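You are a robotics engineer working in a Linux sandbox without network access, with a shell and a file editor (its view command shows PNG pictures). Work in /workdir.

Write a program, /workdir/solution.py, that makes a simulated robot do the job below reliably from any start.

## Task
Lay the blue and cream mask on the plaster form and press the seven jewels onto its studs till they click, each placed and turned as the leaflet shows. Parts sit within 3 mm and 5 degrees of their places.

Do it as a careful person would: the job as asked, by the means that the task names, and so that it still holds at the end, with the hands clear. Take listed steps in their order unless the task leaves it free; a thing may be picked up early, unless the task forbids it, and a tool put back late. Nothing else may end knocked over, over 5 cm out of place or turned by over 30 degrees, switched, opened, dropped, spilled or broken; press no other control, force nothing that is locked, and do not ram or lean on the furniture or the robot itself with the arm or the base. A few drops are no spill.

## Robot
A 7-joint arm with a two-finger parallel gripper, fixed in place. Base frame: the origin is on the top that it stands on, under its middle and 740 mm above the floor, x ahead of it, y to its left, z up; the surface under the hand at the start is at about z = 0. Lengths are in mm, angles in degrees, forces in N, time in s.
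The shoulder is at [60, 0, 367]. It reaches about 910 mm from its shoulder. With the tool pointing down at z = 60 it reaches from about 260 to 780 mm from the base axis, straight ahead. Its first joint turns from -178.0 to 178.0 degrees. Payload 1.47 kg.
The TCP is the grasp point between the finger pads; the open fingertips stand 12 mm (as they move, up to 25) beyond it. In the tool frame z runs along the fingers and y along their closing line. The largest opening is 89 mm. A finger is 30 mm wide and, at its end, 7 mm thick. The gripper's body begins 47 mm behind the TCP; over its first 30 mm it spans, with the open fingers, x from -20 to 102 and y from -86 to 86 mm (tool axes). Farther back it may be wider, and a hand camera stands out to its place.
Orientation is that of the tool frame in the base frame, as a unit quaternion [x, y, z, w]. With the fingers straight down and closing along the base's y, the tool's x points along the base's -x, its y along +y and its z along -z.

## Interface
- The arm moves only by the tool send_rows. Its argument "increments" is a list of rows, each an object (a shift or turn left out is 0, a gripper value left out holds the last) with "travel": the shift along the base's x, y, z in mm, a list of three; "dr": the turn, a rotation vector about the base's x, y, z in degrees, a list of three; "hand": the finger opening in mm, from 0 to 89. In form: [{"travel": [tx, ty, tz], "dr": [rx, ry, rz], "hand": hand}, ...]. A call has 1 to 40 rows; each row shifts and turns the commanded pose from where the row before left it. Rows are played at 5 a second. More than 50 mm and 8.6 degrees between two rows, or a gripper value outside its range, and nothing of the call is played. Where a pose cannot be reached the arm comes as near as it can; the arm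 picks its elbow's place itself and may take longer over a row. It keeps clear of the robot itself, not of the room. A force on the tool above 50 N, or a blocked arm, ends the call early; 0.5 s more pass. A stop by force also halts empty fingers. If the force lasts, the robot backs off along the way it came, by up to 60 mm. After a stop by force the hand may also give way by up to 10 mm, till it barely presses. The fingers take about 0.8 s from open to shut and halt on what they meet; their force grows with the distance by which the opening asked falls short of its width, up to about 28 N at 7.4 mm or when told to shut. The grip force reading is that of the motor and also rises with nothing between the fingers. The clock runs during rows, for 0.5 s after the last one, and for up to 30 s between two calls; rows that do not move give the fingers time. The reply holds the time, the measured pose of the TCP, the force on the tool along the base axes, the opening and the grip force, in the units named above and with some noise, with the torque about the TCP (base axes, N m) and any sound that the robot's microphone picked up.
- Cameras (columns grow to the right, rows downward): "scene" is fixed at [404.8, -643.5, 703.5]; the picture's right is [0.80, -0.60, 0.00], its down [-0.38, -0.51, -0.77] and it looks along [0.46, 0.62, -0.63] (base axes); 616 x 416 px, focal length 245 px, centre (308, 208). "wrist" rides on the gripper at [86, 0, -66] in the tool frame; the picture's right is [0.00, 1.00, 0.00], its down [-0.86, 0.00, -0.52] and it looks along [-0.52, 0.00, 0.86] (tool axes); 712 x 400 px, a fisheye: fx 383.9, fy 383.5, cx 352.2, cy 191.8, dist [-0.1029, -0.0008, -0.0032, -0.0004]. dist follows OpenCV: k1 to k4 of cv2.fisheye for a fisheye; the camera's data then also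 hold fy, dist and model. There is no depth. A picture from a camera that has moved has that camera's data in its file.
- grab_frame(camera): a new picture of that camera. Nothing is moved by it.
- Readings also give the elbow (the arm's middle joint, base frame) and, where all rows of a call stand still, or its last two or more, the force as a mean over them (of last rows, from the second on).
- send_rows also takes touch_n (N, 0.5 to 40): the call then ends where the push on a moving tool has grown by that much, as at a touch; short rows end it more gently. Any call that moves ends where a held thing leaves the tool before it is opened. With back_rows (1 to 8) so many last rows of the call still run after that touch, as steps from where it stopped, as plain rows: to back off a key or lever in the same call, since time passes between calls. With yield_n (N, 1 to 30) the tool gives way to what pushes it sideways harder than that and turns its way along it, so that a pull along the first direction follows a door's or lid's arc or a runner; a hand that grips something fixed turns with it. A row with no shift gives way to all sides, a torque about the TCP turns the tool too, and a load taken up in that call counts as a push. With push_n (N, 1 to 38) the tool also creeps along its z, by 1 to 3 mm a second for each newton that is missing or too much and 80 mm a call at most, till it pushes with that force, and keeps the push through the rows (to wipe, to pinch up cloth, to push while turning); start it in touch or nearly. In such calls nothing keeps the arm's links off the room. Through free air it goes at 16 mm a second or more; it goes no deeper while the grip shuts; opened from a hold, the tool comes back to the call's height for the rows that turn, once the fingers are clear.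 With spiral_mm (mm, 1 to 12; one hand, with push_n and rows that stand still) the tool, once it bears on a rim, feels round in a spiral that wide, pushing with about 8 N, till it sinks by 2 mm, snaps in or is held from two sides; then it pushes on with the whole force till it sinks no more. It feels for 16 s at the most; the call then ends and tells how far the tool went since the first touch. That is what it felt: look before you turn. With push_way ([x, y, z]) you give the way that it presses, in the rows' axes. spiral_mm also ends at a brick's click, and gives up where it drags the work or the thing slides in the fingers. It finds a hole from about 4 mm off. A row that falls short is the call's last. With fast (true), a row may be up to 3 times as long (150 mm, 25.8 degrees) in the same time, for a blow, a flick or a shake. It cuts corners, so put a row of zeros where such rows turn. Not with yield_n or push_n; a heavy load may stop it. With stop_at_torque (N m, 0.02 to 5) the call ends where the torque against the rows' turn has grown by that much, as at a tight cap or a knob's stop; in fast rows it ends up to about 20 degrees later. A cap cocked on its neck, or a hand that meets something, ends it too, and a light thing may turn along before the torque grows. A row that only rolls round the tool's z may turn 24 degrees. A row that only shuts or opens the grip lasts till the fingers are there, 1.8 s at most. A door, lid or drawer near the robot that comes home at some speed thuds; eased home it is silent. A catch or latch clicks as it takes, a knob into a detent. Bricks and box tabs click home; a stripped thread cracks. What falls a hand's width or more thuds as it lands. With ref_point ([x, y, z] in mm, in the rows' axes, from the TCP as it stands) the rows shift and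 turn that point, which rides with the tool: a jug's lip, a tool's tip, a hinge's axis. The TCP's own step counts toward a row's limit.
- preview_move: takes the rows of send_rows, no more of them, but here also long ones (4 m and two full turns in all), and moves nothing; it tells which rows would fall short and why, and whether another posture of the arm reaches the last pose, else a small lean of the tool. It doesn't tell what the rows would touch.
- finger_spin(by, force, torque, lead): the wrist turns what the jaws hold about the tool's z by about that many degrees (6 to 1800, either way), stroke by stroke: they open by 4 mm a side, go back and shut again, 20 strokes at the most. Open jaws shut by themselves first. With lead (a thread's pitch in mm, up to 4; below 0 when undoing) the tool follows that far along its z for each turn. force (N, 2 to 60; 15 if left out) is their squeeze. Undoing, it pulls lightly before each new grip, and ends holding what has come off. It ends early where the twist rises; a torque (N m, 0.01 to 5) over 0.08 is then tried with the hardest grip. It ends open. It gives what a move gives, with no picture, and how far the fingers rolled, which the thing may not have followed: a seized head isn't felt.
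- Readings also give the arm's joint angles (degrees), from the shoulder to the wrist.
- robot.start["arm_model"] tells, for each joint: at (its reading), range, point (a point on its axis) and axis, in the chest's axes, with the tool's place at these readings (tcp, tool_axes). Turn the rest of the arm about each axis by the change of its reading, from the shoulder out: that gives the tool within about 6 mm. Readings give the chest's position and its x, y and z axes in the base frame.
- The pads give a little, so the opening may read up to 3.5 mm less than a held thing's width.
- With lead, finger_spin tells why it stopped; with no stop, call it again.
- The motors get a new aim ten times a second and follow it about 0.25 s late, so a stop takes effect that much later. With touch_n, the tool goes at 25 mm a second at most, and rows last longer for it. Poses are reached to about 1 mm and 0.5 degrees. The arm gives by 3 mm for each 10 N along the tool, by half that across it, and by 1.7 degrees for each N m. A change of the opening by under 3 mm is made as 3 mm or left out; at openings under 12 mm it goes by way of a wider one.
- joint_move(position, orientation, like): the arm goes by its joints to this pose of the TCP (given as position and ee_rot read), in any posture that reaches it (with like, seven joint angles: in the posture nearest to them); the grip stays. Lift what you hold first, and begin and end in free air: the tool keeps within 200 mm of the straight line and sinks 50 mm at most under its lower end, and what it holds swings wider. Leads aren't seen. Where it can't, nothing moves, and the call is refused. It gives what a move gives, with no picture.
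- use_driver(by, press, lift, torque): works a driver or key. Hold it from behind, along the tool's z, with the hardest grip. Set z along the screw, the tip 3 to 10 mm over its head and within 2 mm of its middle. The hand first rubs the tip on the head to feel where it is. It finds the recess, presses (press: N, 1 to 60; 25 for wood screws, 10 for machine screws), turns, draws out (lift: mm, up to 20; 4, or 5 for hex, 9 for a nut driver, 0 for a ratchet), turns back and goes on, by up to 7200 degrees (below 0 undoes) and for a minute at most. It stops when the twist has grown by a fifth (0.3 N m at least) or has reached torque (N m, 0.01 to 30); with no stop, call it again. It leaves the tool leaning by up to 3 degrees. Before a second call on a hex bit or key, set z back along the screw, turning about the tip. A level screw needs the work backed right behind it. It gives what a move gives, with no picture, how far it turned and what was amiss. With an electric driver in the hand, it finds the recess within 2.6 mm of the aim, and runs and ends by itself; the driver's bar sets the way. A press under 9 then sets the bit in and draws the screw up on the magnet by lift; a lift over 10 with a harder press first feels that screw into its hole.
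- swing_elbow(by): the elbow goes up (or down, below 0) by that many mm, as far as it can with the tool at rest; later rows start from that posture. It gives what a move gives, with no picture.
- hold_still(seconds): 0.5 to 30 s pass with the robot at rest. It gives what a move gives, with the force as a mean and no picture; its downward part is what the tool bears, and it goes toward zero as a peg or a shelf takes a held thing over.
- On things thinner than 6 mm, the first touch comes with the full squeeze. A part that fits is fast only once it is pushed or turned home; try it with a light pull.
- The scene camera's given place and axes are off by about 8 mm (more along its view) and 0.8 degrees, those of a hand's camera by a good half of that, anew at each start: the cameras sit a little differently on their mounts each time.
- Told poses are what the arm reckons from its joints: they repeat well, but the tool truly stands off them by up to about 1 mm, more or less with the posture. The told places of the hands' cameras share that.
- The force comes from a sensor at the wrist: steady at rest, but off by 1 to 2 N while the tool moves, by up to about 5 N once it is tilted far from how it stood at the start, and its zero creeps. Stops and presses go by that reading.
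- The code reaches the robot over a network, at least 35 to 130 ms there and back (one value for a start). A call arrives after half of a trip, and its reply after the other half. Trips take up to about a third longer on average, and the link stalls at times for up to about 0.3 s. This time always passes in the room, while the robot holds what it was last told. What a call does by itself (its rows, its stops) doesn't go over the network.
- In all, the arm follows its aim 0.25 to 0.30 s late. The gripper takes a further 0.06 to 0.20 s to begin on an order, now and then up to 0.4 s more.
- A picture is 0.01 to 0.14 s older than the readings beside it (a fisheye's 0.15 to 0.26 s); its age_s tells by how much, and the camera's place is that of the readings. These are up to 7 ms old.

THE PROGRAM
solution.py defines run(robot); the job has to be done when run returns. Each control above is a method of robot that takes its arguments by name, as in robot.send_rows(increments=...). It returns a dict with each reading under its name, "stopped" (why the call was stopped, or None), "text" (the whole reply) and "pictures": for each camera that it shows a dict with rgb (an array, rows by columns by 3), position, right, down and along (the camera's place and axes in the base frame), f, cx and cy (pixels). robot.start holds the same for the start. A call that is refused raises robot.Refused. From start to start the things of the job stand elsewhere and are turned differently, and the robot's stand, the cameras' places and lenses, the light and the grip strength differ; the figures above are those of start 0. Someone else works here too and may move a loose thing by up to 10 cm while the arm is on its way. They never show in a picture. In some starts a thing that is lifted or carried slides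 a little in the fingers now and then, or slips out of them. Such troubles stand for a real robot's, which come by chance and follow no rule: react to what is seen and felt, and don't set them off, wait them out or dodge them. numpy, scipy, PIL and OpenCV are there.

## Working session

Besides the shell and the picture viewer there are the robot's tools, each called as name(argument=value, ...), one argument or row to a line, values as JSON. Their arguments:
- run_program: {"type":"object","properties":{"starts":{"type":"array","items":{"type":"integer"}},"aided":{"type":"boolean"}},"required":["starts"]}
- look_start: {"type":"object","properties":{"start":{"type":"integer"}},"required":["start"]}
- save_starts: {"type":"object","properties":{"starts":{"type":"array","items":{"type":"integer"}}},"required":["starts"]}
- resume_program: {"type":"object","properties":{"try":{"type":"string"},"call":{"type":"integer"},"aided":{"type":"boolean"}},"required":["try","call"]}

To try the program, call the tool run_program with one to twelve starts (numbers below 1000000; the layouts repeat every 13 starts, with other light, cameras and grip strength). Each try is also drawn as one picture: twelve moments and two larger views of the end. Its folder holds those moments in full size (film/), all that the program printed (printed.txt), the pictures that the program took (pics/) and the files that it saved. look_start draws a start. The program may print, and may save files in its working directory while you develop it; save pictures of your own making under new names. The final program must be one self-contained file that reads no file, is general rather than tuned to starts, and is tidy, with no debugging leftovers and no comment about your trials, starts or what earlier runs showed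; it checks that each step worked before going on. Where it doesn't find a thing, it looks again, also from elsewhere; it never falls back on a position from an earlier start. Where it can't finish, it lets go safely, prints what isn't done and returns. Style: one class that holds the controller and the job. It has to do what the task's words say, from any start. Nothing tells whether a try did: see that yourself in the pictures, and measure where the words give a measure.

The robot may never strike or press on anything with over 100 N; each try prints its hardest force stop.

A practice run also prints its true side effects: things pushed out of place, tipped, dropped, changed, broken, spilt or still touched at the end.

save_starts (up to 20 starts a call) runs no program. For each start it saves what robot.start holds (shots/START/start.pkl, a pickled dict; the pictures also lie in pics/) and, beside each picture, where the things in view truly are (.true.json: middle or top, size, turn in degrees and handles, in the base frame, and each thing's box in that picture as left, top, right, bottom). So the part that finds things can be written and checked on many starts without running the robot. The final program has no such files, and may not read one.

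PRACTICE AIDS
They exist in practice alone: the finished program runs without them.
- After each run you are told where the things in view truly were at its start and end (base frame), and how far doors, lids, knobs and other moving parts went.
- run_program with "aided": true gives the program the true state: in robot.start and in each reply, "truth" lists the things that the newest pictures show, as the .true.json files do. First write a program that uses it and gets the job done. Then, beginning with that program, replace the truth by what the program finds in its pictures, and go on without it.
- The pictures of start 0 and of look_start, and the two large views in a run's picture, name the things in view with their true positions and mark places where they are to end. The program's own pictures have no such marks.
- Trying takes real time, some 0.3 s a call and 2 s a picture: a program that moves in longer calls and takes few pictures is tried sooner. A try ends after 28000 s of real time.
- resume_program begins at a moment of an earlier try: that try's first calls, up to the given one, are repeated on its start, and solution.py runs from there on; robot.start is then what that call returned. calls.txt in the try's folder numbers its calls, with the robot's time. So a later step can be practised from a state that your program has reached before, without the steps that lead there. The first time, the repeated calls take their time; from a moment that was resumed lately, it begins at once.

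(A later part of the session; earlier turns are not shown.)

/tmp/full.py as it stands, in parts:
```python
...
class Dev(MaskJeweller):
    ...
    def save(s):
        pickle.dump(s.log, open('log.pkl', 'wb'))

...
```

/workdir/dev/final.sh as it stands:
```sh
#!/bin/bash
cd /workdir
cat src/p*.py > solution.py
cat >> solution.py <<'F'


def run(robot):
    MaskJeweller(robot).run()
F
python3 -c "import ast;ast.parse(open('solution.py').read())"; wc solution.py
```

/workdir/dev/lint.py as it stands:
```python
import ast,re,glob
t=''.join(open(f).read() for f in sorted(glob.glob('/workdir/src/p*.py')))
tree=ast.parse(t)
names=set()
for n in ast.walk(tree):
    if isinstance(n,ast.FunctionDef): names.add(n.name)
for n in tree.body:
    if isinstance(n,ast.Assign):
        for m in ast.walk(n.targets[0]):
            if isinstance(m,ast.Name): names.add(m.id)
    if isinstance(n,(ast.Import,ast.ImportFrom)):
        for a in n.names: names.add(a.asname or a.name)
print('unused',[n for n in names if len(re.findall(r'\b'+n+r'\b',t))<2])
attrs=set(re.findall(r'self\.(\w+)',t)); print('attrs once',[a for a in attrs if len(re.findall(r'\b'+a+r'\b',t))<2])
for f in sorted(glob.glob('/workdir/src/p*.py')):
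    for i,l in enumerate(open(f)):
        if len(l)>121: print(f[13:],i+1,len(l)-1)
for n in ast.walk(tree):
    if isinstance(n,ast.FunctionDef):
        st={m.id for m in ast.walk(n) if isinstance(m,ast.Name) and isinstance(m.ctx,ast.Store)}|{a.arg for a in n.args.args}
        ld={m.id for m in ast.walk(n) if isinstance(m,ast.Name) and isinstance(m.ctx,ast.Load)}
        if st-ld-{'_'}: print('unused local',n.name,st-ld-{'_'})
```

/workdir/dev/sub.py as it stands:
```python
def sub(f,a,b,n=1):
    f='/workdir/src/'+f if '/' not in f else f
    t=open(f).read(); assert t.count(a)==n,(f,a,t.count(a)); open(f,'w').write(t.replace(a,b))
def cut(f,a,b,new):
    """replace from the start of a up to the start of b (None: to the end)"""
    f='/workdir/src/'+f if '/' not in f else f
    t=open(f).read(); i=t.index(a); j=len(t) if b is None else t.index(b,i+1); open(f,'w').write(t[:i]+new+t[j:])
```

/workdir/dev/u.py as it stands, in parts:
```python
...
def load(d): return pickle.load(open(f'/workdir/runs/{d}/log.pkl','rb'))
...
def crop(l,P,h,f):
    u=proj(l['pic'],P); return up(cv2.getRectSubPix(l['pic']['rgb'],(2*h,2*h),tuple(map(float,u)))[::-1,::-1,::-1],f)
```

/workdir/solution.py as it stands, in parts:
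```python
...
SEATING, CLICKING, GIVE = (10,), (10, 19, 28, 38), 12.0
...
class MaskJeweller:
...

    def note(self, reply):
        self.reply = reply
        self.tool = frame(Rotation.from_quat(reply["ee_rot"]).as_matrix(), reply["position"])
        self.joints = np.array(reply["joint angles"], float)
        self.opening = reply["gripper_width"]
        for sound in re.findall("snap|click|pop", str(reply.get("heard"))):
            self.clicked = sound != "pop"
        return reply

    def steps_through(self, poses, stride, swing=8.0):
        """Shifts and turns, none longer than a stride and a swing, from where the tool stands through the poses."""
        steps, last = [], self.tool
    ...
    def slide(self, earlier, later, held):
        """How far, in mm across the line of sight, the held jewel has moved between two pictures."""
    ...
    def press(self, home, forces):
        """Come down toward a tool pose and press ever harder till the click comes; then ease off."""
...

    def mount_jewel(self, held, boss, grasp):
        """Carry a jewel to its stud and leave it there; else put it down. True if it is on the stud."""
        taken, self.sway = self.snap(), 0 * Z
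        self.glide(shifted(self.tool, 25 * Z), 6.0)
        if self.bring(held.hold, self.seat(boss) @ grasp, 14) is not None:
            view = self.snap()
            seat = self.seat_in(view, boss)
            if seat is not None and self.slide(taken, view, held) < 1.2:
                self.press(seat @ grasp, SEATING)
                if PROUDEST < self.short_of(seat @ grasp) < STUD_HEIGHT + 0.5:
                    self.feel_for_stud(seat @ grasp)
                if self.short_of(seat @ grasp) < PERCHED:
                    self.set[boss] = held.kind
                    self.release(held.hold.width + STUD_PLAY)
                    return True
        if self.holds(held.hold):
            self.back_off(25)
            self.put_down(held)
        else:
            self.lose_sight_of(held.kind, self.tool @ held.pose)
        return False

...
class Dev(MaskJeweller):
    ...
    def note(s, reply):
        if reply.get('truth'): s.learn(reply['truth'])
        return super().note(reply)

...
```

```bash
cd /workdir && grep -ln "def note" src/*.py && grep -ln "def mount_jewel" src/*.py && cat > dev/e12.py <<'F'
from sub import *
import glob, os
def where(text): return os.path.basename([f for f in glob.glob('/workdir/src/p*.py') if text in open(f).read()][0])
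sub(where('def note('), '''            self.clicked = sound != "pop"
        return reply
''', '''            self.clicked = sound != "pop"
        if "left the tool" in str(reply.get("stopped")):
            print("What was held has slipped out of the fingers.")
        return reply
''')
sub(where('def mount_jewel('), '''            if seat is not None and self.slide(taken, view, held) < 1.2:
                self.press(seat @ grasp, SEATING)
''', '''            if self.slide(taken, view, held) >= 1.2:
                print(f"The {held.kind} jewel has shifted in the fingers and is taken anew.")
            elif seat is not None:
                self.press(seat @ grasp, SEATING)
''')
F
dev/py dev/e12.py && dev/final.sh && diff dev/final_054.py solution.py; python3 dev/lint.py; awk 'length>120' solution.py | wc -l; grep -nE "truth|open\(|pickle|import os" solution.py; cp -r src src_064; cp solution.py dev/final_064.py
```

```text
src/p2_arm.py
src/p7_set.py
  1925  12403 104087 solution.py
79,81c79,82
< # How a thing is held: the opening before, its width, the opening asked, the readings that mean it is held.
< Hold = namedtuple("Hold", "wide width shut least most")
< CHEEK_HOLD, STUD_HOLD = Hold(WIDE_OPEN, 77.5, 73.5, 74.5, 81.0), Hold(16.0, 4.0, 0.0, 2.5, 14.0)
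---
> # How a thing is held: the opening before, its width, the opening asked, the readings that mean it is held,
> # and how much deeper the fingertips feel for its foot before they shut.
> Hold = namedtuple("Hold", "wide width shut least most deeper", defaults=[0.0])
> CHEEK_HOLD, STUD_HOLD = Hold(WIDE_OPEN, 77.5, 73.5, 74.5, 81.0), Hold(10.0, 4.0, 0.0, 2.5, 14.0, 4.0)
624a626,627
>         if "left the tool" in str(reply.get("stopped")):
>             print("What was held has slipped out of the fingers.")
1364a1368,1369
>             if hold.deeper:
>                 self.glide(grasp @ frame(origin=hold.deeper * Z), 0.7, touch_n=3)
1780c1785,1787
<             if seat is not None and self.slide(taken, view, held) < 1.2:
---
>             if self.slide(taken, view, held) >= 1.2:
>                 print(f"The {held.kind} jewel has shifted in the fingers and is taken anew.")
>             elif seat is not None:
unused ['__init__']
attrs once []
unused local board_edges {'eye'}
unused local finger_edges {'eye'}
0
```

run_program(
  starts=[3001,3002,3003,3004,3005,3006,3007,3008,3009,3010,3011,3013],
)

```text
start 3001: the program ran to its end; ended at 975 s after 603 calls; force stops 0; side effects: none; picture: runs/064_start3001/film.png
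truly, at the start (base frame, mm): plaster face form middle [370.0, 264.0, 37.0], turned 0.0 degrees; blue and cream mask middle [119.0, 356.0, 32.0], turned -14.0 degrees; red teardrop jewel middle [646.0, 410.0, 16.0], turned 11.0 degrees; green pointed jewel middle [753.0, 225.0, 16.0], turned -102.0 degrees; green pointed jewel middle [404.0, 174.0, 16.0], turned 137.0 degrees; purple round jewel middle [346.0, 161.0, 11.0], turned 26.0 degrees; purple round jewel middle [450.0, 412.0, 16.0], turned 76.0 degrees; orange square jewel middle [634.0, 171.0, 16.0], turned -129.0 degrees; orange square jewel middle [601.0, 402.0, 16.0], turned 23.0 degrees
truly, at the end (base frame, mm): plaster face form middle [371.0, 264.0, 37.0], turned 0.0 degrees; blue and cream mask middle [371.0, 266.0, 47.0], turned -1.0 degrees; red teardrop jewel middle [371.0, 292.0, 67.0], turned -1.0 degrees; green pointed jewel middle [410.0, 284.0, 65.0], turned 179.0 degrees; green pointed jewel middle [332.0, 285.0, 64.0], turned 179.0 degrees; purple round jewel middle [294.0, 282.0, 51.0], turned 109.0 degrees; purple round jewel middle [448.0, 280.0, 52.0], turned 48.0 degrees; orange square jewel middle [424.0, 233.0, 61.0], turned -91.0 degrees; orange square jewel middle [316.0, 235.0, 61.0], turned 89.0 degrees; jewel project board middle [371.0, 300.0, 5.0], turned 0.0 degrees; jewel leaflet middle [401.0, 562.0, 133.0], turned -4.0 degrees
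Done: the mask is on the form with all seven jewels.

start 3002: the program ran to its end; ended at 1014 s after 642 calls; force stops 0; side effects: none; picture: runs/064_start3002/film.png
truly, at the start (base frame, mm): plaster face form middle [342.0, 133.0, 35.0], turned -70.0 degrees; blue and cream mask middle [93.0, 257.0, 32.0], turned 7.0 degrees; red teardrop jewel middle [743.0, 286.0, 14.0], turned 64.0 degrees; green pointed jewel middle [182.0, 175.0, 16.0], turned 175.0 degrees; green pointed jewel middle [682.0, 346.0, 16.0], turned -73.0 degrees; purple round jewel middle [638.0, 166.0, 16.0], turned 56.0 degrees; purple round jewel middle [318.0, 327.0, 16.0], turned -171.0 degrees; orange square jewel middle [448.0, 186.0, 16.0], turned 109.0 degrees; orange square jewel middle [512.0, 197.0, 16.0], turned 106.0 degrees
truly, at the end (base frame, mm): plaster face form middle [342.0, 133.0, 35.0], turned -70.0 degrees; blue and cream mask middle [344.0, 133.0, 45.0], turned -70.0 degrees; red teardrop jewel middle [368.0, 140.0, 67.0], turned -70.0 degrees; green pointed jewel middle [347.0, 174.0, 66.0], turned -68.0 degrees; green pointed jewel middle [374.0, 101.0, 61.0], turned -71.0 degrees; purple round jewel middle [331.0, 210.0, 56.0], turned 155.0 degrees; purple round jewel middle [384.0, 66.0, 45.0], turned -108.0 degrees; orange square jewel middle [332.0, 70.0, 55.0], turned 109.0 degrees; orange square jewel middle [295.0, 172.0, 62.0], turned 110.0 degrees; jewel project board middle [339.0, 280.0, 5.0], turned 1.0 degrees; jewel leaflet middle [288.0, 564.0, 133.0], turned 4.0 degrees
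Done: the mask is on the form with all seven jewels.

start 3003: the program ran to its end; ended at 601 s after 337 calls; force stops 0; side effects: none; picture: runs/064_start3003/film.png
truly, at the start (base frame, mm): plaster face form middle [249.0, 519.0, 37.0], turned -42.0 degrees; blue and cream mask middle [334.0, 765.0, 32.0], turned 97.0 degrees; red teardrop jewel middle [449.0, 264.0, 7.0], turned -135.0 degrees; green pointed jewel middle [267.0, 299.0, 16.0], turned -166.0 degrees; green pointed jewel middle [231.0, 206.0, 16.0], turned -24.0 degrees; purple round jewel middle [307.0, 315.0, 16.0], turned 1.0 degrees; purple round jewel middle [405.0, 496.0, 16.0], turned -14.0 degrees; orange square jewel middle [167.0, 315.0, 16.0], turned -175.0 degrees; orange square jewel middle [322.0, 149.0, 16.0], turned 105.0 degrees; jewel project board middle [295.0, 540.0, 5.0], turned -90.0 degrees
truly, at the end (base frame, mm): plaster face form middle [249.0, 519.0, 37.0], turned -42.0 degrees; blue and cream mask middle [250.0, 520.0, 46.0], turned -42.0 degrees; red teardrop jewel middle [322.0, 319.0, 23.0], turned 120.0 degrees; green pointed jewel middle [267.0, 299.0, 16.0], turned -166.0 degrees; green pointed jewel middle [231.0, 206.0, 16.0], turned -24.0 degrees; purple round jewel middle [306.0, 315.0, 16.0], turned 2.0 degrees; purple round jewel middle [405.0, 496.0, 16.0], turned -14.0 degrees; orange square jewel middle [167.0, 315.0, 16.0], turned -175.0 degrees; orange square jewel middle [322.0, 149.0, 16.0], turned 105.0 degrees
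What was held has slipped out of the fingers.
What was held has slipped out of the fingers.
Stopped: no red jewel was found.
Not done: stud 1 lacks its red jewel; stud 2 lacks its green jewel; stud 3 lacks its green jewel; stud 4 lacks its purple jewel; stud 5 lacks its purple jewel; stud 6 lacks its orange jewel; stud 7 lacks its orange jewel.

start 3004: the program ran to its end; ended at 1219 s after 750 calls; force stops 0; side effects: none; picture: runs/064_start3004/film.png
truly, at the start (base frame, mm): plaster face form middle [425.0, 155.0, 36.0], turned -79.0 degrees; blue and cream mask middle [145.0, 315.0, 32.0], turned -174.0 degrees; red teardrop jewel middle [710.0, 171.0, 16.0], turned 150.0 degrees; green pointed jewel middle [635.0, 229.0, 16.0], turned -34.0 degrees; green pointed jewel middle [722.0, 403.0, 16.0], turned -168.0 degrees; purple round jewel middle [653.0, 406.0, 16.0], turned 177.0 degrees; purple round jewel middle [426.0, 292.0, 16.0], turned -39.0 degrees; orange square jewel middle [712.0, 251.0, 16.0], turned -78.0 degrees; orange square jewel middle [517.0, 268.0, 16.0], turned 127.0 degrees; jewel project board middle [380.0, 289.0, 5.0], turned 2.0 degrees
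truly, at the end (base frame, mm): plaster face form middle [425.0, 155.0, 36.0], turned -79.0 degrees; blue and cream mask middle [427.0, 155.0, 46.0], turned -79.0 degrees; red teardrop jewel middle [453.0, 158.0, 67.0], turned -80.0 degrees; green pointed jewel middle [438.0, 194.0, 68.0], turned 102.0 degrees; green pointed jewel middle [452.0, 118.0, 61.0], turned -80.0 degrees; purple round jewel middle [456.0, 81.0, 44.0], turned -113.0 degrees; purple round jewel middle [428.0, 232.0, 58.0], turned 17.0 degrees; orange square jewel middle [386.0, 200.0, 65.0], turned -80.0 degrees; orange square jewel middle [406.0, 94.0, 55.0], turned 100.0 degrees; jewel project board middle [380.0, 289.0, 5.0], turned 2.0 degrees; jewel leaflet middle [333.0, 569.0, 133.0], turned -1.0 degrees
What was held has slipped out of the fingers.
The green jewel has shifted in the fingers and is taken anew.
The green jewel has shifted in the fingers and is taken anew.
The orange jewel has shifted in the fingers and is taken anew.
Done: the mask is on the form with all seven jewels.

start 3005: the program ran to its end; ended at 1293 s after 775 calls; force stops 0; side effects: none; picture: runs/064_start3005/film.png
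truly, at the start (base frame, mm): plaster face form middle [418.0, 174.0, 37.0], turned -147.0 degrees; blue and cream mask middle [120.0, 260.0, 32.0], turned 8.0 degrees; red teardrop jewel middle [653.0, 366.0, 16.0], turned -45.0 degrees; green pointed jewel middle [773.0, 270.0, 13.0], turned 18.0 degrees; green pointed jewel middle [568.0, 217.0, 16.0], turned -37.0 degrees; purple round jewel middle [697.0, 190.0, 16.0], turned -170.0 degrees; purple round jewel middle [582.0, 352.0, 16.0], turned -124.0 degrees; orange square jewel middle [633.0, 458.0, 8.0], turned 99.0 degrees; jewel project board middle [366.0, 288.0, 5.0], turned 2.0 degrees
truly, at the end (base frame, mm): plaster face form middle [419.0, 174.0, 37.0], turned -147.0 degrees; blue and cream mask middle [420.0, 173.0, 46.0], turned -147.0 degrees; red teardrop jewel middle [434.0, 151.0, 67.0], turned -148.0 degrees; green pointed jewel middle [462.0, 179.0, 64.0], turned 32.0 degrees; green pointed jewel middle [397.0, 136.0, 64.0], turned 34.0 degrees; purple round jewel middle [493.0, 202.0, 51.0], turned -149.0 degrees; purple round jewel middle [363.0, 118.0, 51.0], turned -112.0 degrees; orange square jewel middle [357.0, 170.0, 61.0], turned 122.0 degrees; orange square jewel middle [448.0, 229.0, 61.0], turned 123.0 degrees; jewel project board middle [366.0, 288.0, 5.0], turned 2.0 degrees; jewel leaflet middle [454.0, 575.0, 133.0], turned 2.0 degrees
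The red jewel has shifted in the fingers and is taken anew.
The green jewel has shifted in the fingers and is taken anew.
Done: the mask is on the form with all seven jewels.

start 3006: the program ran to its end; ended at 1144 s after 696 calls; force stops 0; side effects: none; picture: runs/064_start3006/film.png
truly, at the start (base frame, mm): plaster face form middle [596.0, -157.0, 37.0], turned -85.0 degrees; blue and cream mask middle [820.0, -333.0, 32.0], turned -23.0 degrees; red teardrop jewel middle [287.0, -305.0, 16.0], turned 122.0 degrees; green pointed jewel middle [497.0, -242.0, 16.0], turned 6.0 degrees; green pointed jewel middle [359.0, -243.0, 16.0], turned 61.0 degrees; purple round jewel middle [467.0, -172.0, 16.0], turned -20.0 degrees; purple round jewel middle [370.0, -381.0, 16.0], turned -9.0 degrees; orange square jewel middle [208.0, -303.0, 16.0], turned -112.0 degrees; orange square jewel middle [260.0, -381.0, 16.0], turned -56.0 degrees
truly, at the end (base frame, mm): plaster face form middle [596.0, -158.0, 37.0], turned -85.0 degrees; blue and cream mask middle [598.0, -158.0, 46.0], turned -85.0 degrees; red teardrop jewel middle [624.0, -155.0, 67.0], turned -85.0 degrees; green pointed jewel middle [620.0, -195.0, 64.0], turned -84.0 degrees; green pointed jewel middle [613.0, -117.0, 64.0], turned 97.0 degrees; purple round jewel middle [620.0, -233.0, 51.0], turned -71.0 degrees; purple round jewel middle [606.0, -80.0, 51.0], turned -54.0 degrees; orange square jewel middle [571.0, -214.0, 61.0], turned -86.0 degrees; orange square jewel middle [561.0, -107.0, 61.0], turned 5.0 degrees; jewel project board middle [576.0, -284.0, 5.0], turned -177.0 degrees; jewel leaflet middle [538.0, -566.0, 133.0], turned -178.0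 degrees
What was held has slipped out of the fingers.
Done: the mask is on the form with all seven jewels.

start 3007: the program ran to its end; ended at 1060 s after 675 calls; force stops 0; side effects: none; picture: runs/064_start3007/film.png
truly, at the start (base frame, mm): plaster face form middle [310.0, 259.0, 37.0], turned 0.0 degrees; blue and cream mask middle [81.0, 368.0, 32.0], turned -176.0 degrees; red teardrop jewel middle [603.0, 357.0, 16.0], turned 110.0 degrees; green pointed jewel middle [447.0, 269.0, 16.0], turned -94.0 degrees; green pointed jewel middle [414.0, 177.0, 16.0], turned 2.0 degrees; purple round jewel middle [265.0, 134.0, 7.0], turned -59.0 degrees; purple round jewel middle [503.0, 400.0, 16.0], turned -127.0 degrees; orange square jewel middle [678.0, 303.0, 16.0], turned -128.0 degrees; orange square jewel middle [511.0, 204.0, 16.0], turned 104.0 degrees; jewel project board middle [310.0, 295.0, 5.0], turned 0.0 degrees; jewel leaflet middle [215.0, 575.0, 133.0], turned 3.0 degrees
truly, at the end (base frame, mm): plaster face form middle [310.0, 259.0, 37.0], turned 0.0 degrees; blue and cream mask middle [310.0, 261.0, 46.0], turned 0.0 degrees; red teardrop jewel middle [310.0, 287.0, 67.0], turned 1.0 degrees; green pointed jewel middle [349.0, 279.0, 64.0], turned -180.0 degrees; green pointed jewel middle [271.0, 279.0, 64.0], turned -1.0 degrees; purple round jewel middle [233.0, 276.0, 51.0], turned 167.0 degrees; purple round jewel middle [387.0, 276.0, 51.0], turned -174.0 degrees; orange square jewel middle [256.0, 229.0, 61.0], turned -90.0 degrees; orange square jewel middle [364.0, 229.0, 61.0], turned -180.0 degrees; jewel project board middle [310.0, 295.0, 5.0], turned 0.0 degrees; jewel leaflet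 middle [215.0, 575.0, 133.0], turned 3.0 degrees
What was held has slipped out of the fingers.
Done: the mask is on the form with all seven jewels.

start 3008: the program ran to its end; ended at 1186 s after 703 calls; force stops 0; side effects: none; picture: runs/064_start3008/film.png
truly, at the start (base frame, mm): plaster face form middle [302.0, 231.0, 37.0], turned -77.0 degrees; blue and cream mask middle [14.0, 276.0, 32.0], turned 6.0 degrees; red teardrop jewel middle [666.0, 295.0, 13.0], turned 111.0 degrees; green pointed jewel middle [187.0, 185.0, 16.0], turned 144.0 degrees; green pointed jewel middle [435.0, 159.0, 13.0], turned 59.0 degrees; purple round jewel middle [554.0, 258.0, 16.0], turned -50.0 degrees; purple round jewel middle [402.0, 288.0, 16.0], turned 36.0 degrees; orange square jewel middle [506.0, 350.0, 16.0], turned -145.0 degrees; orange square jewel middle [589.0, 361.0, 16.0], turned -106.0 degrees; jewel project board middle [260.0, 295.0, 5.0], turned 0.0 degrees; jewel leaflet middle [269.0, 581.0, 133.0], turned 0.0 degrees
truly, at the end (base frame, mm): plaster face form middle [302.0, 231.0, 37.0], turned -77.0 degrees; blue and cream mask middle [304.0, 232.0, 46.0], turned -77.0 degrees; red teardrop jewel middle [329.0, 238.0, 67.0], turned -76.0 degrees; green pointed jewel middle [330.0, 198.0, 64.0], turned -77.0 degrees; green pointed jewel middle [312.0, 274.0, 64.0], turned 102.0 degrees; purple round jewel middle [301.0, 310.0, 51.0], turned 24.0 degrees; purple round jewel middle [336.0, 160.0, 51.0], turned 93.0 degrees; orange square jewel middle [260.0, 277.0, 61.0], turned -167.0 degrees; orange square jewel middle [285.0, 172.0, 61.0], turned -167.0 degrees; jewel project board middle [260.0, 295.0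, 5.0], turned 0.0 degrees; jewel leaflet middle [269.0, 581.0, 133.0], turned 0.0 degrees
Done: the mask is on the form with all seven jewels.

start 3009: the program ran to its end; ended at 1022 s after 633 calls; force stops 0; side effects: none; picture: runs/064_start3009/film.png
truly, at the start (base frame, mm): plaster face form middle [228.0, -336.0, 37.0], turned -46.0 degrees; blue and cream mask middle [256.0, -74.0, 32.0], turned -82.0 degrees; red teardrop jewel middle [192.0, -626.0, 16.0], turned 51.0 degrees; green pointed jewel middle [336.0, -637.0, 16.0], turned -77.0 degrees; green pointed jewel middle [238.0, -692.0, 16.0], turned -104.0 degrees; purple round jewel middle [191.0, -711.0, 16.0], turned 52.0 degrees; purple round jewel middle [363.0, -391.0, 16.0], turned 72.0 degrees; orange square jewel middle [394.0, -630.0, 16.0], turned -48.0 degrees; orange square jewel middle [293.0, -609.0, 16.0], turned -33.0 degrees; jewel project board middle [285.0, -319.0, 5.0], turned -88.0 degrees; jewel leaflet middle [578.0, -424.0, 133.0], turned -88.0 degrees
truly, at the end (base frame, mm): plaster face form middle [229.0, -336.0, 37.0], turned -46.0 degrees; blue and cream mask middle [230.0, -335.0, 47.0], turned -46.0 degrees; red teardrop jewel middle [249.0, -316.0, 67.0], turned -46.0 degrees; green pointed jewel middle [270.0, -350.0, 65.0], turned -47.0 degrees; green pointed jewel middle [216.0, -294.0, 64.0], turned 132.0 degrees; purple round jewel middle [188.0, -268.0, 51.0], turned 81.0 degrees; purple round jewel middle [294.0, -380.0, 52.0], turned 80.0 degrees; orange square jewel middle [244.0, -396.0, 61.0], turned -137.0 degrees; orange square jewel middle [169.0, -318.0, 61.0], turned -136.0 degrees; jewel project board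 middle [285.0, -319.0, 5.0], turned -88.0 degrees; jewel leaflet middle [578.0, -424.0, 133.0], turned -88.0 degrees
What was held has slipped out of the fingers.
Done: the mask is on the form with all seven jewels.

start 3010: the program ran to its end; ended at 987 s after 604 calls; force stops 0; side effects: none; picture: runs/064_start3010/film.png
truly, at the start (base frame, mm): plaster face form middle [566.0, 194.0, 37.0], turned -135.0 degrees; blue and cream mask middle [788.0, 313.0, 32.0], turned -122.0 degrees; red teardrop jewel middle [391.0, -142.0, 16.0], turned -121.0 degrees; green pointed jewel middle [492.0, 240.0, 16.0], turned -128.0 degrees; green pointed jewel middle [415.0, -105.0, 16.0], turned -2.0 degrees; purple round jewel middle [370.0, 10.0, 16.0], turned -98.0 degrees; purple round jewel middle [618.0, 57.0, 16.0], turned 42.0 degrees; orange square jewel middle [433.0, -39.0, 16.0], turned 167.0 degrees; orange square jewel middle [378.0, 166.0, 7.0], turned -24.0 degrees; jewel project board middle [591.0, 169.0, 5.0], turned -135.0 degrees
truly, at the end (base frame, mm): plaster face form middle [567.0, 195.0, 37.0], turned -135.0 degrees; blue and cream mask middle [568.0, 193.0, 46.0], turned -135.0 degrees; red teardrop jewel middle [587.0, 175.0, 67.0], turned -135.0 degrees; green pointed jewel middle [554.0, 153.0, 64.0], turned 46.0 degrees; green pointed jewel middle [608.0, 208.0, 64.0], turned 45.0 degrees; purple round jewel middle [525.0, 128.0, 51.0], turned -53.0 degrees; purple round jewel middle [633.0, 237.0, 51.0], turned 82.0 degrees; orange square jewel middle [508.0, 177.0, 61.0], turned 136.0 degrees; orange square jewel middle [584.0, 254.0, 61.0], turned -44.0 degrees; jewel project board middle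 [592.0, 169.0, 5.0], turned -135.0 degrees; jewel leaflet middle [725.0, -73.0, 133.0], turned -140.0 degrees
Done: the mask is on the form with all seven jewels.

start 3011: the program ran to its end; ended at 1127 s after 670 calls; force stops 0; side effects: none; picture: runs/064_start3011/film.png
truly, at the start (base frame, mm): plaster face form middle [429.0, -44.0, 37.0], turned 121.0 degrees; blue and cream mask middle [267.0, 103.0, 32.0], turned -37.0 degrees; red teardrop jewel middle [713.0, -304.0, 16.0], turned -141.0 degrees; green pointed jewel middle [593.0, -401.0, 8.0], turned 109.0 degrees; purple round jewel middle [402.0, -187.0, 11.0], turned 8.0 degrees; purple round jewel middle [565.0, -141.0, 16.0], turned 22.0 degrees; orange square jewel middle [635.0, -231.0, 16.0], turned -97.0 degrees; orange square jewel middle [518.0, -329.0, 8.0], turned 18.0 degrees
truly, at the end (base frame, mm): plaster face form middle [429.0, -44.0, 37.0], turned 121.0 degrees; blue and cream mask middle [427.0, -45.0, 46.0], turned 121.0 degrees; red teardrop jewel middle [404.0, -58.0, 67.0], turned 121.0 degrees; green pointed jewel middle [391.0, -21.0, 64.0], turned 120.0 degrees; green pointed jewel middle [432.0, -88.0, 64.0], turned -59.0 degrees; purple round jewel middle [454.0, -119.0, 51.0], turned -95.0 degrees; purple round jewel middle [374.0, 13.0, 51.0], turned -23.0 degrees; orange square jewel middle [426.0, 18.0, 61.0], turned -59.0 degrees; orange square jewel middle [482.0, -75.0, 61.0], turned 121.0 degrees; jewel project board middle [460.0, -51.0, 5.0], turned -43.0 degrees; jewel leaflet middle [705.0, 96.0, 133.0], turned -43.0 degrees
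Done: the mask is on the form with all seven jewels.

start 3013: the program ran to its end; ended at 1231 s after 745 calls; force stops 1, the hardest at 63 N; side effects: none; picture: runs/064_start3013/film.png
truly, at the start (base frame, mm): plaster face form middle [260.0, 259.0, 37.0], turned 0.0 degrees; blue and cream mask middle [14.0, 276.0, 32.0], turned 6.0 degrees; red teardrop jewel middle [657.0, 280.0, 16.0], turned -75.0 degrees; green pointed jewel middle [223.0, 139.0, 7.0], turned -27.0 degrees; green pointed jewel middle [582.0, 344.0, 16.0], turned -142.0 degrees; purple round jewel middle [392.0, 156.0, 11.0], turned -78.0 degrees; purple round jewel middle [420.0, 411.0, 16.0], turned 167.0 degrees; orange square jewel middle [514.0, 157.0, 11.0], turned -122.0 degrees; orange square jewel middle [406.0, 195.0, 16.0], turned -26.0 degrees
truly, at the end (base frame, mm): plaster face form middle [260.0, 259.0, 37.0], turned 0.0 degrees; blue and cream mask middle [260.0, 260.0, 46.0], turned 0.0 degrees; red teardrop jewel middle [260.0, 287.0, 67.0], turned 0.0 degrees; green pointed jewel middle [221.0, 278.0, 64.0], turned 1.0 degrees; green pointed jewel middle [299.0, 279.0, 64.0], turned -179.0 degrees; purple round jewel middle [183.0, 275.0, 51.0], turned -165.0 degrees; purple round jewel middle [337.0, 276.0, 51.0], turned 119.0 degrees; orange square jewel middle [206.0, 228.0, 61.0], turned -90.0 degrees; orange square jewel middle [314.0, 229.0, 61.0], turned 0.0 degrees; jewel project board middle [260.0, 295.0, 5.0], turned 0.0 degrees; jewel leaflet middle [224.0, 572.0, 133.0], turned 2.0 degrees
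Done: the mask is on the form with all seven jewels.
```

View /workdir/runs/064_start3003/film.png

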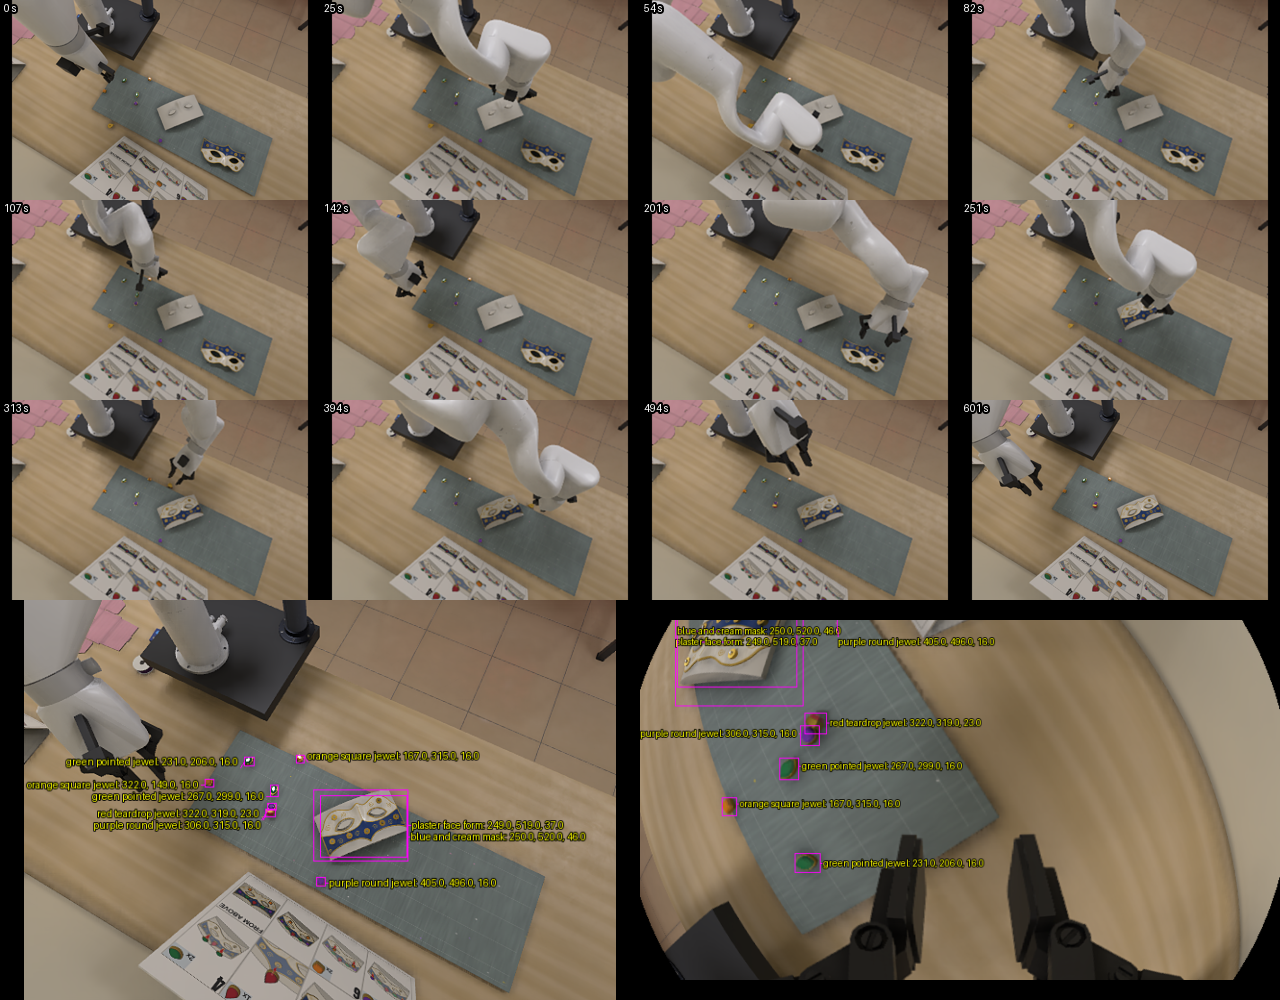

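```bash
cd /workdir
cat > dev/where.py <<'F'
import json,glob,os,sys
import numpy as np
r=sys.argv[1]; lo,hi=(int(sys.argv[2]),int(sys.argv[3])) if len(sys.argv)>2 else (0,9999)
calls=[l.split() for l in open(f'runs/{r}/calls.txt')]
grabs=[0]+[int(c[0]) for c in calls if c[3]=='grab_frame']
files=sorted(glob.glob(f'runs/{r}/pics/*_wrist.json'), key=lambda f:int(os.path.basename(f).split('_')[0]))
last=0
for n,f in zip(grabs,files):
    j=json.load(open(f)); p=np.array(j['position']); a=np.array(j['along']); hit=p+a*(15-p[2])/a[2]
    if lo<=n<=hi: print('call',n,'(+%d)'%(n-last),'pic',os.path.basename(f).split('_')[0], np.int32(p), 'looks at', np.int32(hit[:2]))
    last=n
F
python3 dev/where.py 064_start3003
```

```text
call 0 (+0) pic 000 [224 226 349] looks at [426 226]
call 3 (+3) pic 004 [294 249 469] looks at [295 248]
call 6 (+3) pic 007 [241 412 469] looks at [293 534]
call 9 (+3) pic 011 [184 431 469] looks at [298 816]
call 12 (+3) pic 015 [251 516 267] looks at [251 517]
call 15 (+3) pic 019 [120 494 226] looks at [267 518]
call 18 (+3) pic 023 [273 386 226] looks at [247 532]
call 21 (+3) pic 027 [375 472 225] looks at [235 522]
call 24 (+3) pic 030 [406 496 179] looks at [407 496]
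call 27 (+3) pic 034 [413 589 149] looks at [404 496]
call 30 (+3) pic 038 [308 502 148] looks at [403 494]
call 35 (+5) pic 044 [306 313 178] looks at [306 313]
call 38 (+3) pic 048 [365 390 149] looks at [308 316]
call 41 (+3) pic 052 [382 255 148] looks at [308 314]
call 44 (+3) pic 056 [267 298 178] looks at [267 298]
call 47 (+3) pic 060 [180 256 149] looks at [265 296]
call 50 (+3) pic 064 [225 382 149] looks at [266 297]
call 53 (+3) pic 068 [165 312 179] looks at [164 312]
call 56 (+3) pic 072 [260 334 148] looks at [168 315]
call 59 (+3) pic 075 [185 221 149] looks at [166 313]
call 62 (+3) pic 079 [231 204 179] looks at [231 204]
call 65 (+3) pic 083 [293 277 149] looks at [233 205]
call 68 (+3) pic 086 [160 266 148] looks at [232 205]
call 71 (+3) pic 090 [323 147 179] looks at [323 147]
call 74 (+3) pic 094 [321  53 149] looks at [321 147]
call 77 (+3) pic 097 [415 148 149] looks at [322 149]
call 80 (+3) pic 101 [448 261 179] looks at [449 261]
call 83 (+3) pic 104 [409 175 149] looks at [451 259]
call 88 (+5) pic 111 [365 302 148] looks at [450 262]
call 91 (+3) pic 114 [336 754 232] looks at [335 754]
call 94 (+3) pic 118 [248 682 197] looks at [346 763]
call 99 (+5) pic 124 [275 743 223] looks at [341 756]
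call 102 (+3) pic 127 [343 754 174] looks at [346 723]
call 113 (+11) pic 140 [247 513 178] looks at [224 532]
call 124 (+11) pic 152 [250 519 248] looks at [250 519]
call 127 (+3) pic 155 [289 627 212] looks at [243 498]
call 130 (+3) pic 159 [141 559 212] looks at [269 511]
call 135 (+5) pic 164 [382 373  72] looks at [443 273]
call 146 (+11) pic 176 [119 418 157] looks at [207 418]
call 156 (+10) pic 187 [156 418 179] looks at [156 418]
call 159 (+3) pic 191 [ 85 346 149] looks at [148 416]
call 164 (+5) pic 196 [ 78 480 150] looks at [148 418]
call 169 (+5) pic 202 [ 16 466  57] looks at [130 427]
call 180 (+11) pic 214 [117 634 156] looks at [206 636]
call 190 (+10) pic 224 [156 639 179] looks at [155 639]
call 193 (+3) pic 228 [108 716 149] looks at [144 629]
call 196 (+3) pic 231 [ 56 592 148] looks at [142 628]
call 203 (+7) pic 239 [217 581 141] looks at [163 634]
call 213 (+10) pic 249 [140 624 179] looks at [139 625]
call 216 (+3) pic 253 [117 724 148] looks at [152 638]
call 219 (+3) pic 256 [ 64 601 148] looks at [152 636]
call 226 (+7) pic 264 [ 97 622 156] looks at [168 636]
call 241 (+15) pic 280 [393 257 180] looks at [393 258]
call 244 (+3) pic 283 [367 382 149] looks at [386 290]
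call 247 (+3) pic 286 [293 271 148] looks at [385 289]
call 252 (+5) pic 291 [379 435  62] looks at [383 290]
call 267 (+15) pic 307 [328 336 179] looks at [328 335]
call 270 (+3) pic 310 [295 248 469] looks at [298 250]
call 273 (+3) pic 314 [240 412 469] looks at [291 534]
call 276 (+3) pic 317 [183 431 469] looks at [290 817]
call 279 (+3) pic 320 [164 179 329] looks at [163 180]
call 282 (+3) pic 323 [164 420 329] looks at [164 417]
call 285 (+3) pic 326 [164 658 328] looks at [164 660]
call 288 (+3) pic 329 [205 805 313] looks at [165 894]
call 291 (+3) pic 333 [340 803 313] looks at [371 894]
call 294 (+3) pic 336 [374 659 328] looks at [375 658]
call 297 (+3) pic 339 [375 420 329] looks at [375 419]
call 300 (+3) pic 342 [374 179 329] looks at [375 180]
call 307 (+7) pic 350 [201 329 270] looks at [ 92 188]
call 310 (+3) pic 353 [ 85 358 329] looks at [ 84 359]
call 313 (+3) pic 356 [ 85 538 328] looks at [ 86 537]
call 316 (+3) pic 359 [ 84 719 329] looks at [ 83 718]
call 319 (+3) pic 362 [ 31 812 312] looks at [ 82 894]
call 322 (+3) pic 365 [367 803 312] looks at [402 895]
call 325 (+3) pic 368 [404 719 328] looks at [405 717]
call 328 (+3) pic 372 [405 539 329] looks at [404 540]
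call 333 (+5) pic 377 [405 358 329] looks at [404 359]
call 336 (+3) pic 380 [404 179 329] looks at [407 179]
```

```bash
cd /workdir && python3 - <<'F'
from PIL import Image, ImageDraw
names=['101','164','187','191','224','228','249','253','280','283','307','342']
s=Image.new('RGB',(4*400,3*400))
for i,n in enumerate(names):
    m=Image.open(f'runs/064_start3003/pics/{n}_wrist.png').convert('RGB')
    m=m.crop((252,92,452,292)).resize((400,400),Image.LANCZOS) if n!='342' else m.crop((156,0,556,400))
    ImageDraw.Draw(m).text((4,4),n,fill='yellow'); s.paste(m,((i%4)*400,(i//4)*400))
s.save('dev/c11_b.png')
F
cat dev/off.py; cat dev/py
```

```text
"""offline: load the program's parts with a fake robot"""
import pickle, glob, json, numpy as np, cv2
np.set_printoptions(suppress=True, linewidth=190, precision=2)
src = ''.join(open(f).read() for f in sorted(glob.glob('/workdir/src/p*.py'))) + open('/workdir/dev/tools.py').read()
open('/tmp/prog.py', 'w').write(src)
import sys; sys.path.insert(0, '/tmp')
from prog import *
from dev.u import grid, up, load
TR = json.load(open('/workdir/dev/truth.json'))
def fake(n=0):
    return Dev(SimpleNamespace(start=pickle.load(open(f'/workdir/shots/{n}/start.pkl', 'rb'))))
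RUNS = ['016_start13', '016_start1', '015_start2', '016_start16', '016_start17', '016_start18', '016_start6', '016_start7', '015_start8', '016_start22', '016_start23', '015_start24', '016_start12']
def data(run, mount=True):
    """(controller, list of views with .name/.truth); board, white and the cached mount are set"""
    import os
    n = int(run.split('start')[1]); s = fake(n % 13); s.log = None; L = load(run); V = []
    f = f'/workdir/dev/cache/{run}.pkl'; C = pickle.load(open(f, 'rb')) if os.path.exists(f) else {}
    if mount and 'mount' in C: s.mount, s.calibrated = C['mount'], True
    for l in L:
        s.tool, s.opening = l['tool'], l['opening']; v = s.view_of(l['pic']); v.name = l['name']; v.truth = l['truth']; V.append(v)
    s.overview = [v for v in V if v.name == 'over'][-3:]
    if 'white' in C:
        s.white, s.board = C['white'], C['board']
        if mount:
            for k in ('form', 'mask', 'leaflet'): setattr(s, k, C.get(k))
    else:
        s.place_board(s.overview); cache(run, white=s.white, board=s.board)
    s.T = TR[str(n % 13)]
    return s, V
def cache(run, **k):
    import os
    os.makedirs('/workdir/dev/cache', exist_ok=True); f = f'/workdir/dev/cache/{run}.pkl'
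    C = pickle.load(open(f, 'rb')) if os.path.exists(f) else {}; C.update(k); pickle.dump(C, open(f, 'wb'))
def tpose(t): return frame(turn(Z, t['yaw']), [*t['centre'][:2], t['foot_top_z'][0]])
def show(ims, n, name='a'): cv2.imwrite(f'/workdir/pics/{name}.png', grid([np.clip(i, 0, 255).astype(np.uint8)[..., ::-1] for i in ims], n))
PAL = dict(board=(60, 90, 90), pale=(230, 230, 230), wood=(150, 120, 110), blue=(0, 60, 255), gold=(255, 255, 0), orange=(255, 120, 0), red=(255, 0, 0), green=(0, 200, 0), purple=(170, 0, 255))
def paint(s, v): return sum(s.colour(v, k)[..., None] * np.float32(c) for k, c in PAL.items())
def overlay(s, v, k, p, h=40, f=3, img=None):
    u = s.project(v, place(p, JEWEL_MIDDLE)); u = np.round(u)
    im = up(cv2.getRectSubPix(np.float32(v.rgb if img is None else img), (2 * h + 1, 2 * h + 1), tuple(map(float, u))), f).clip(0, 255).astype(np.uint8).copy()
    e = outline(k); eye = place(inverse(p), s.eye(v))
    def px(P): return np.round(((s.project(v, place(p, P)) - u + h + .5) * f - .5) * 16).astype(np.int32)
    C = jewel_corners(k)
    cv2.polylines(im, [cv2.convexHull(px(C))], True, (255, 255, 255), 1, cv2.LINE_AA, 4)
    cv2.polylines(im, [cv2.convexHull(px(C[C[:, 2] >= STONE_RINGS[0][1]]))], True, (0, 255, 255), 1, cv2.LINE_AA, 4)
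    return im
def replay(run, upto=8):
    """controller calibrated from a full run's first pictures; all views"""
    n = int(run.split('start')[1]); s = fake(n % 13); s.log = None; L = load(run); V = []
    if 'camera' not in L[0].get('state', {}):
        for l in L[:4]:
            s.tool, s.opening = l['tool'], l['opening']; V.append(s.view_of(l['pic']))
        s.calibrate(V)
    def get(i):
        l = L[i]; s.tool, s.opening = l['tool'], l['opening']
        for k, x in l.get('state', {}).items():
            if k != 'mount': setattr(s, k, x)
        v = s.view_of(l['pic']); v.truth = l['truth']; v.name = l['name']; return v
    return s, get, L
def dots(s, v, P, f=2, col=(255, 0, 0), im=None):
    im = up(v.rgb, f).clip(0, 255).astype(np.uint8).copy() if im is None else im
    for u in s.project(v, P): cv2.circle(im, tuple(np.round(((u + .5) * f - .5) * 16).astype(int)), 20, col, -1, cv2.LINE_AA, 4)
    return im
def from_files(s, run, upto, count, opening=28.0):
    """views rebuilt from the pictures that the tool saved, the last ones before a call"""
    from PIL import Image
    F = sorted(glob.glob(f'/workdir/runs/{run}/pics/*_wrist.json'), key=lambda f: int(f.split('/')[-1].split('_')[0]))
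    F = [f for f in F if int(f.split('/')[-1].split('_')[0]) <= upto][-count:]; V = []
    for f in F:
        d = json.load(open(f)); d['rgb'] = np.array(Image.open(f[:-4] + 'png').convert('RGB'))
        cam = frame(np.transpose([d['right'], d['down'], d['along']]), d['position'])
        s.tool = cam @ inverse(frame(np.transpose([Y, np.cross(SIGHT, Y), SIGHT]), LENS)); s.opening = opening
        V.append(s.view_of(d))
    return V
def each_case(cases):
    run = None
    for c in cases:
        if c['run'] != run:
            run = c['run']; s, get, L = replay('023_start8' if run == '026_start8' else run)
            nums = sorted(int(f.split('/')[-1].split('_')[0]) for f in glob.glob(f'/workdir/runs/{run}/pics/*_wrist.json'))
        if run == '026_start8':
            get(29); V = from_files(s, run, nums[c['n']], c['views'])
        else:
            V = [get(i) for i in range(c['n'] - c['views'], c['n'])]
        yield c, s, V
#!/bin/bash
cd /workdir; PYTHONPATH=/workdir:$PYTHONPATH python3 "$@"
```

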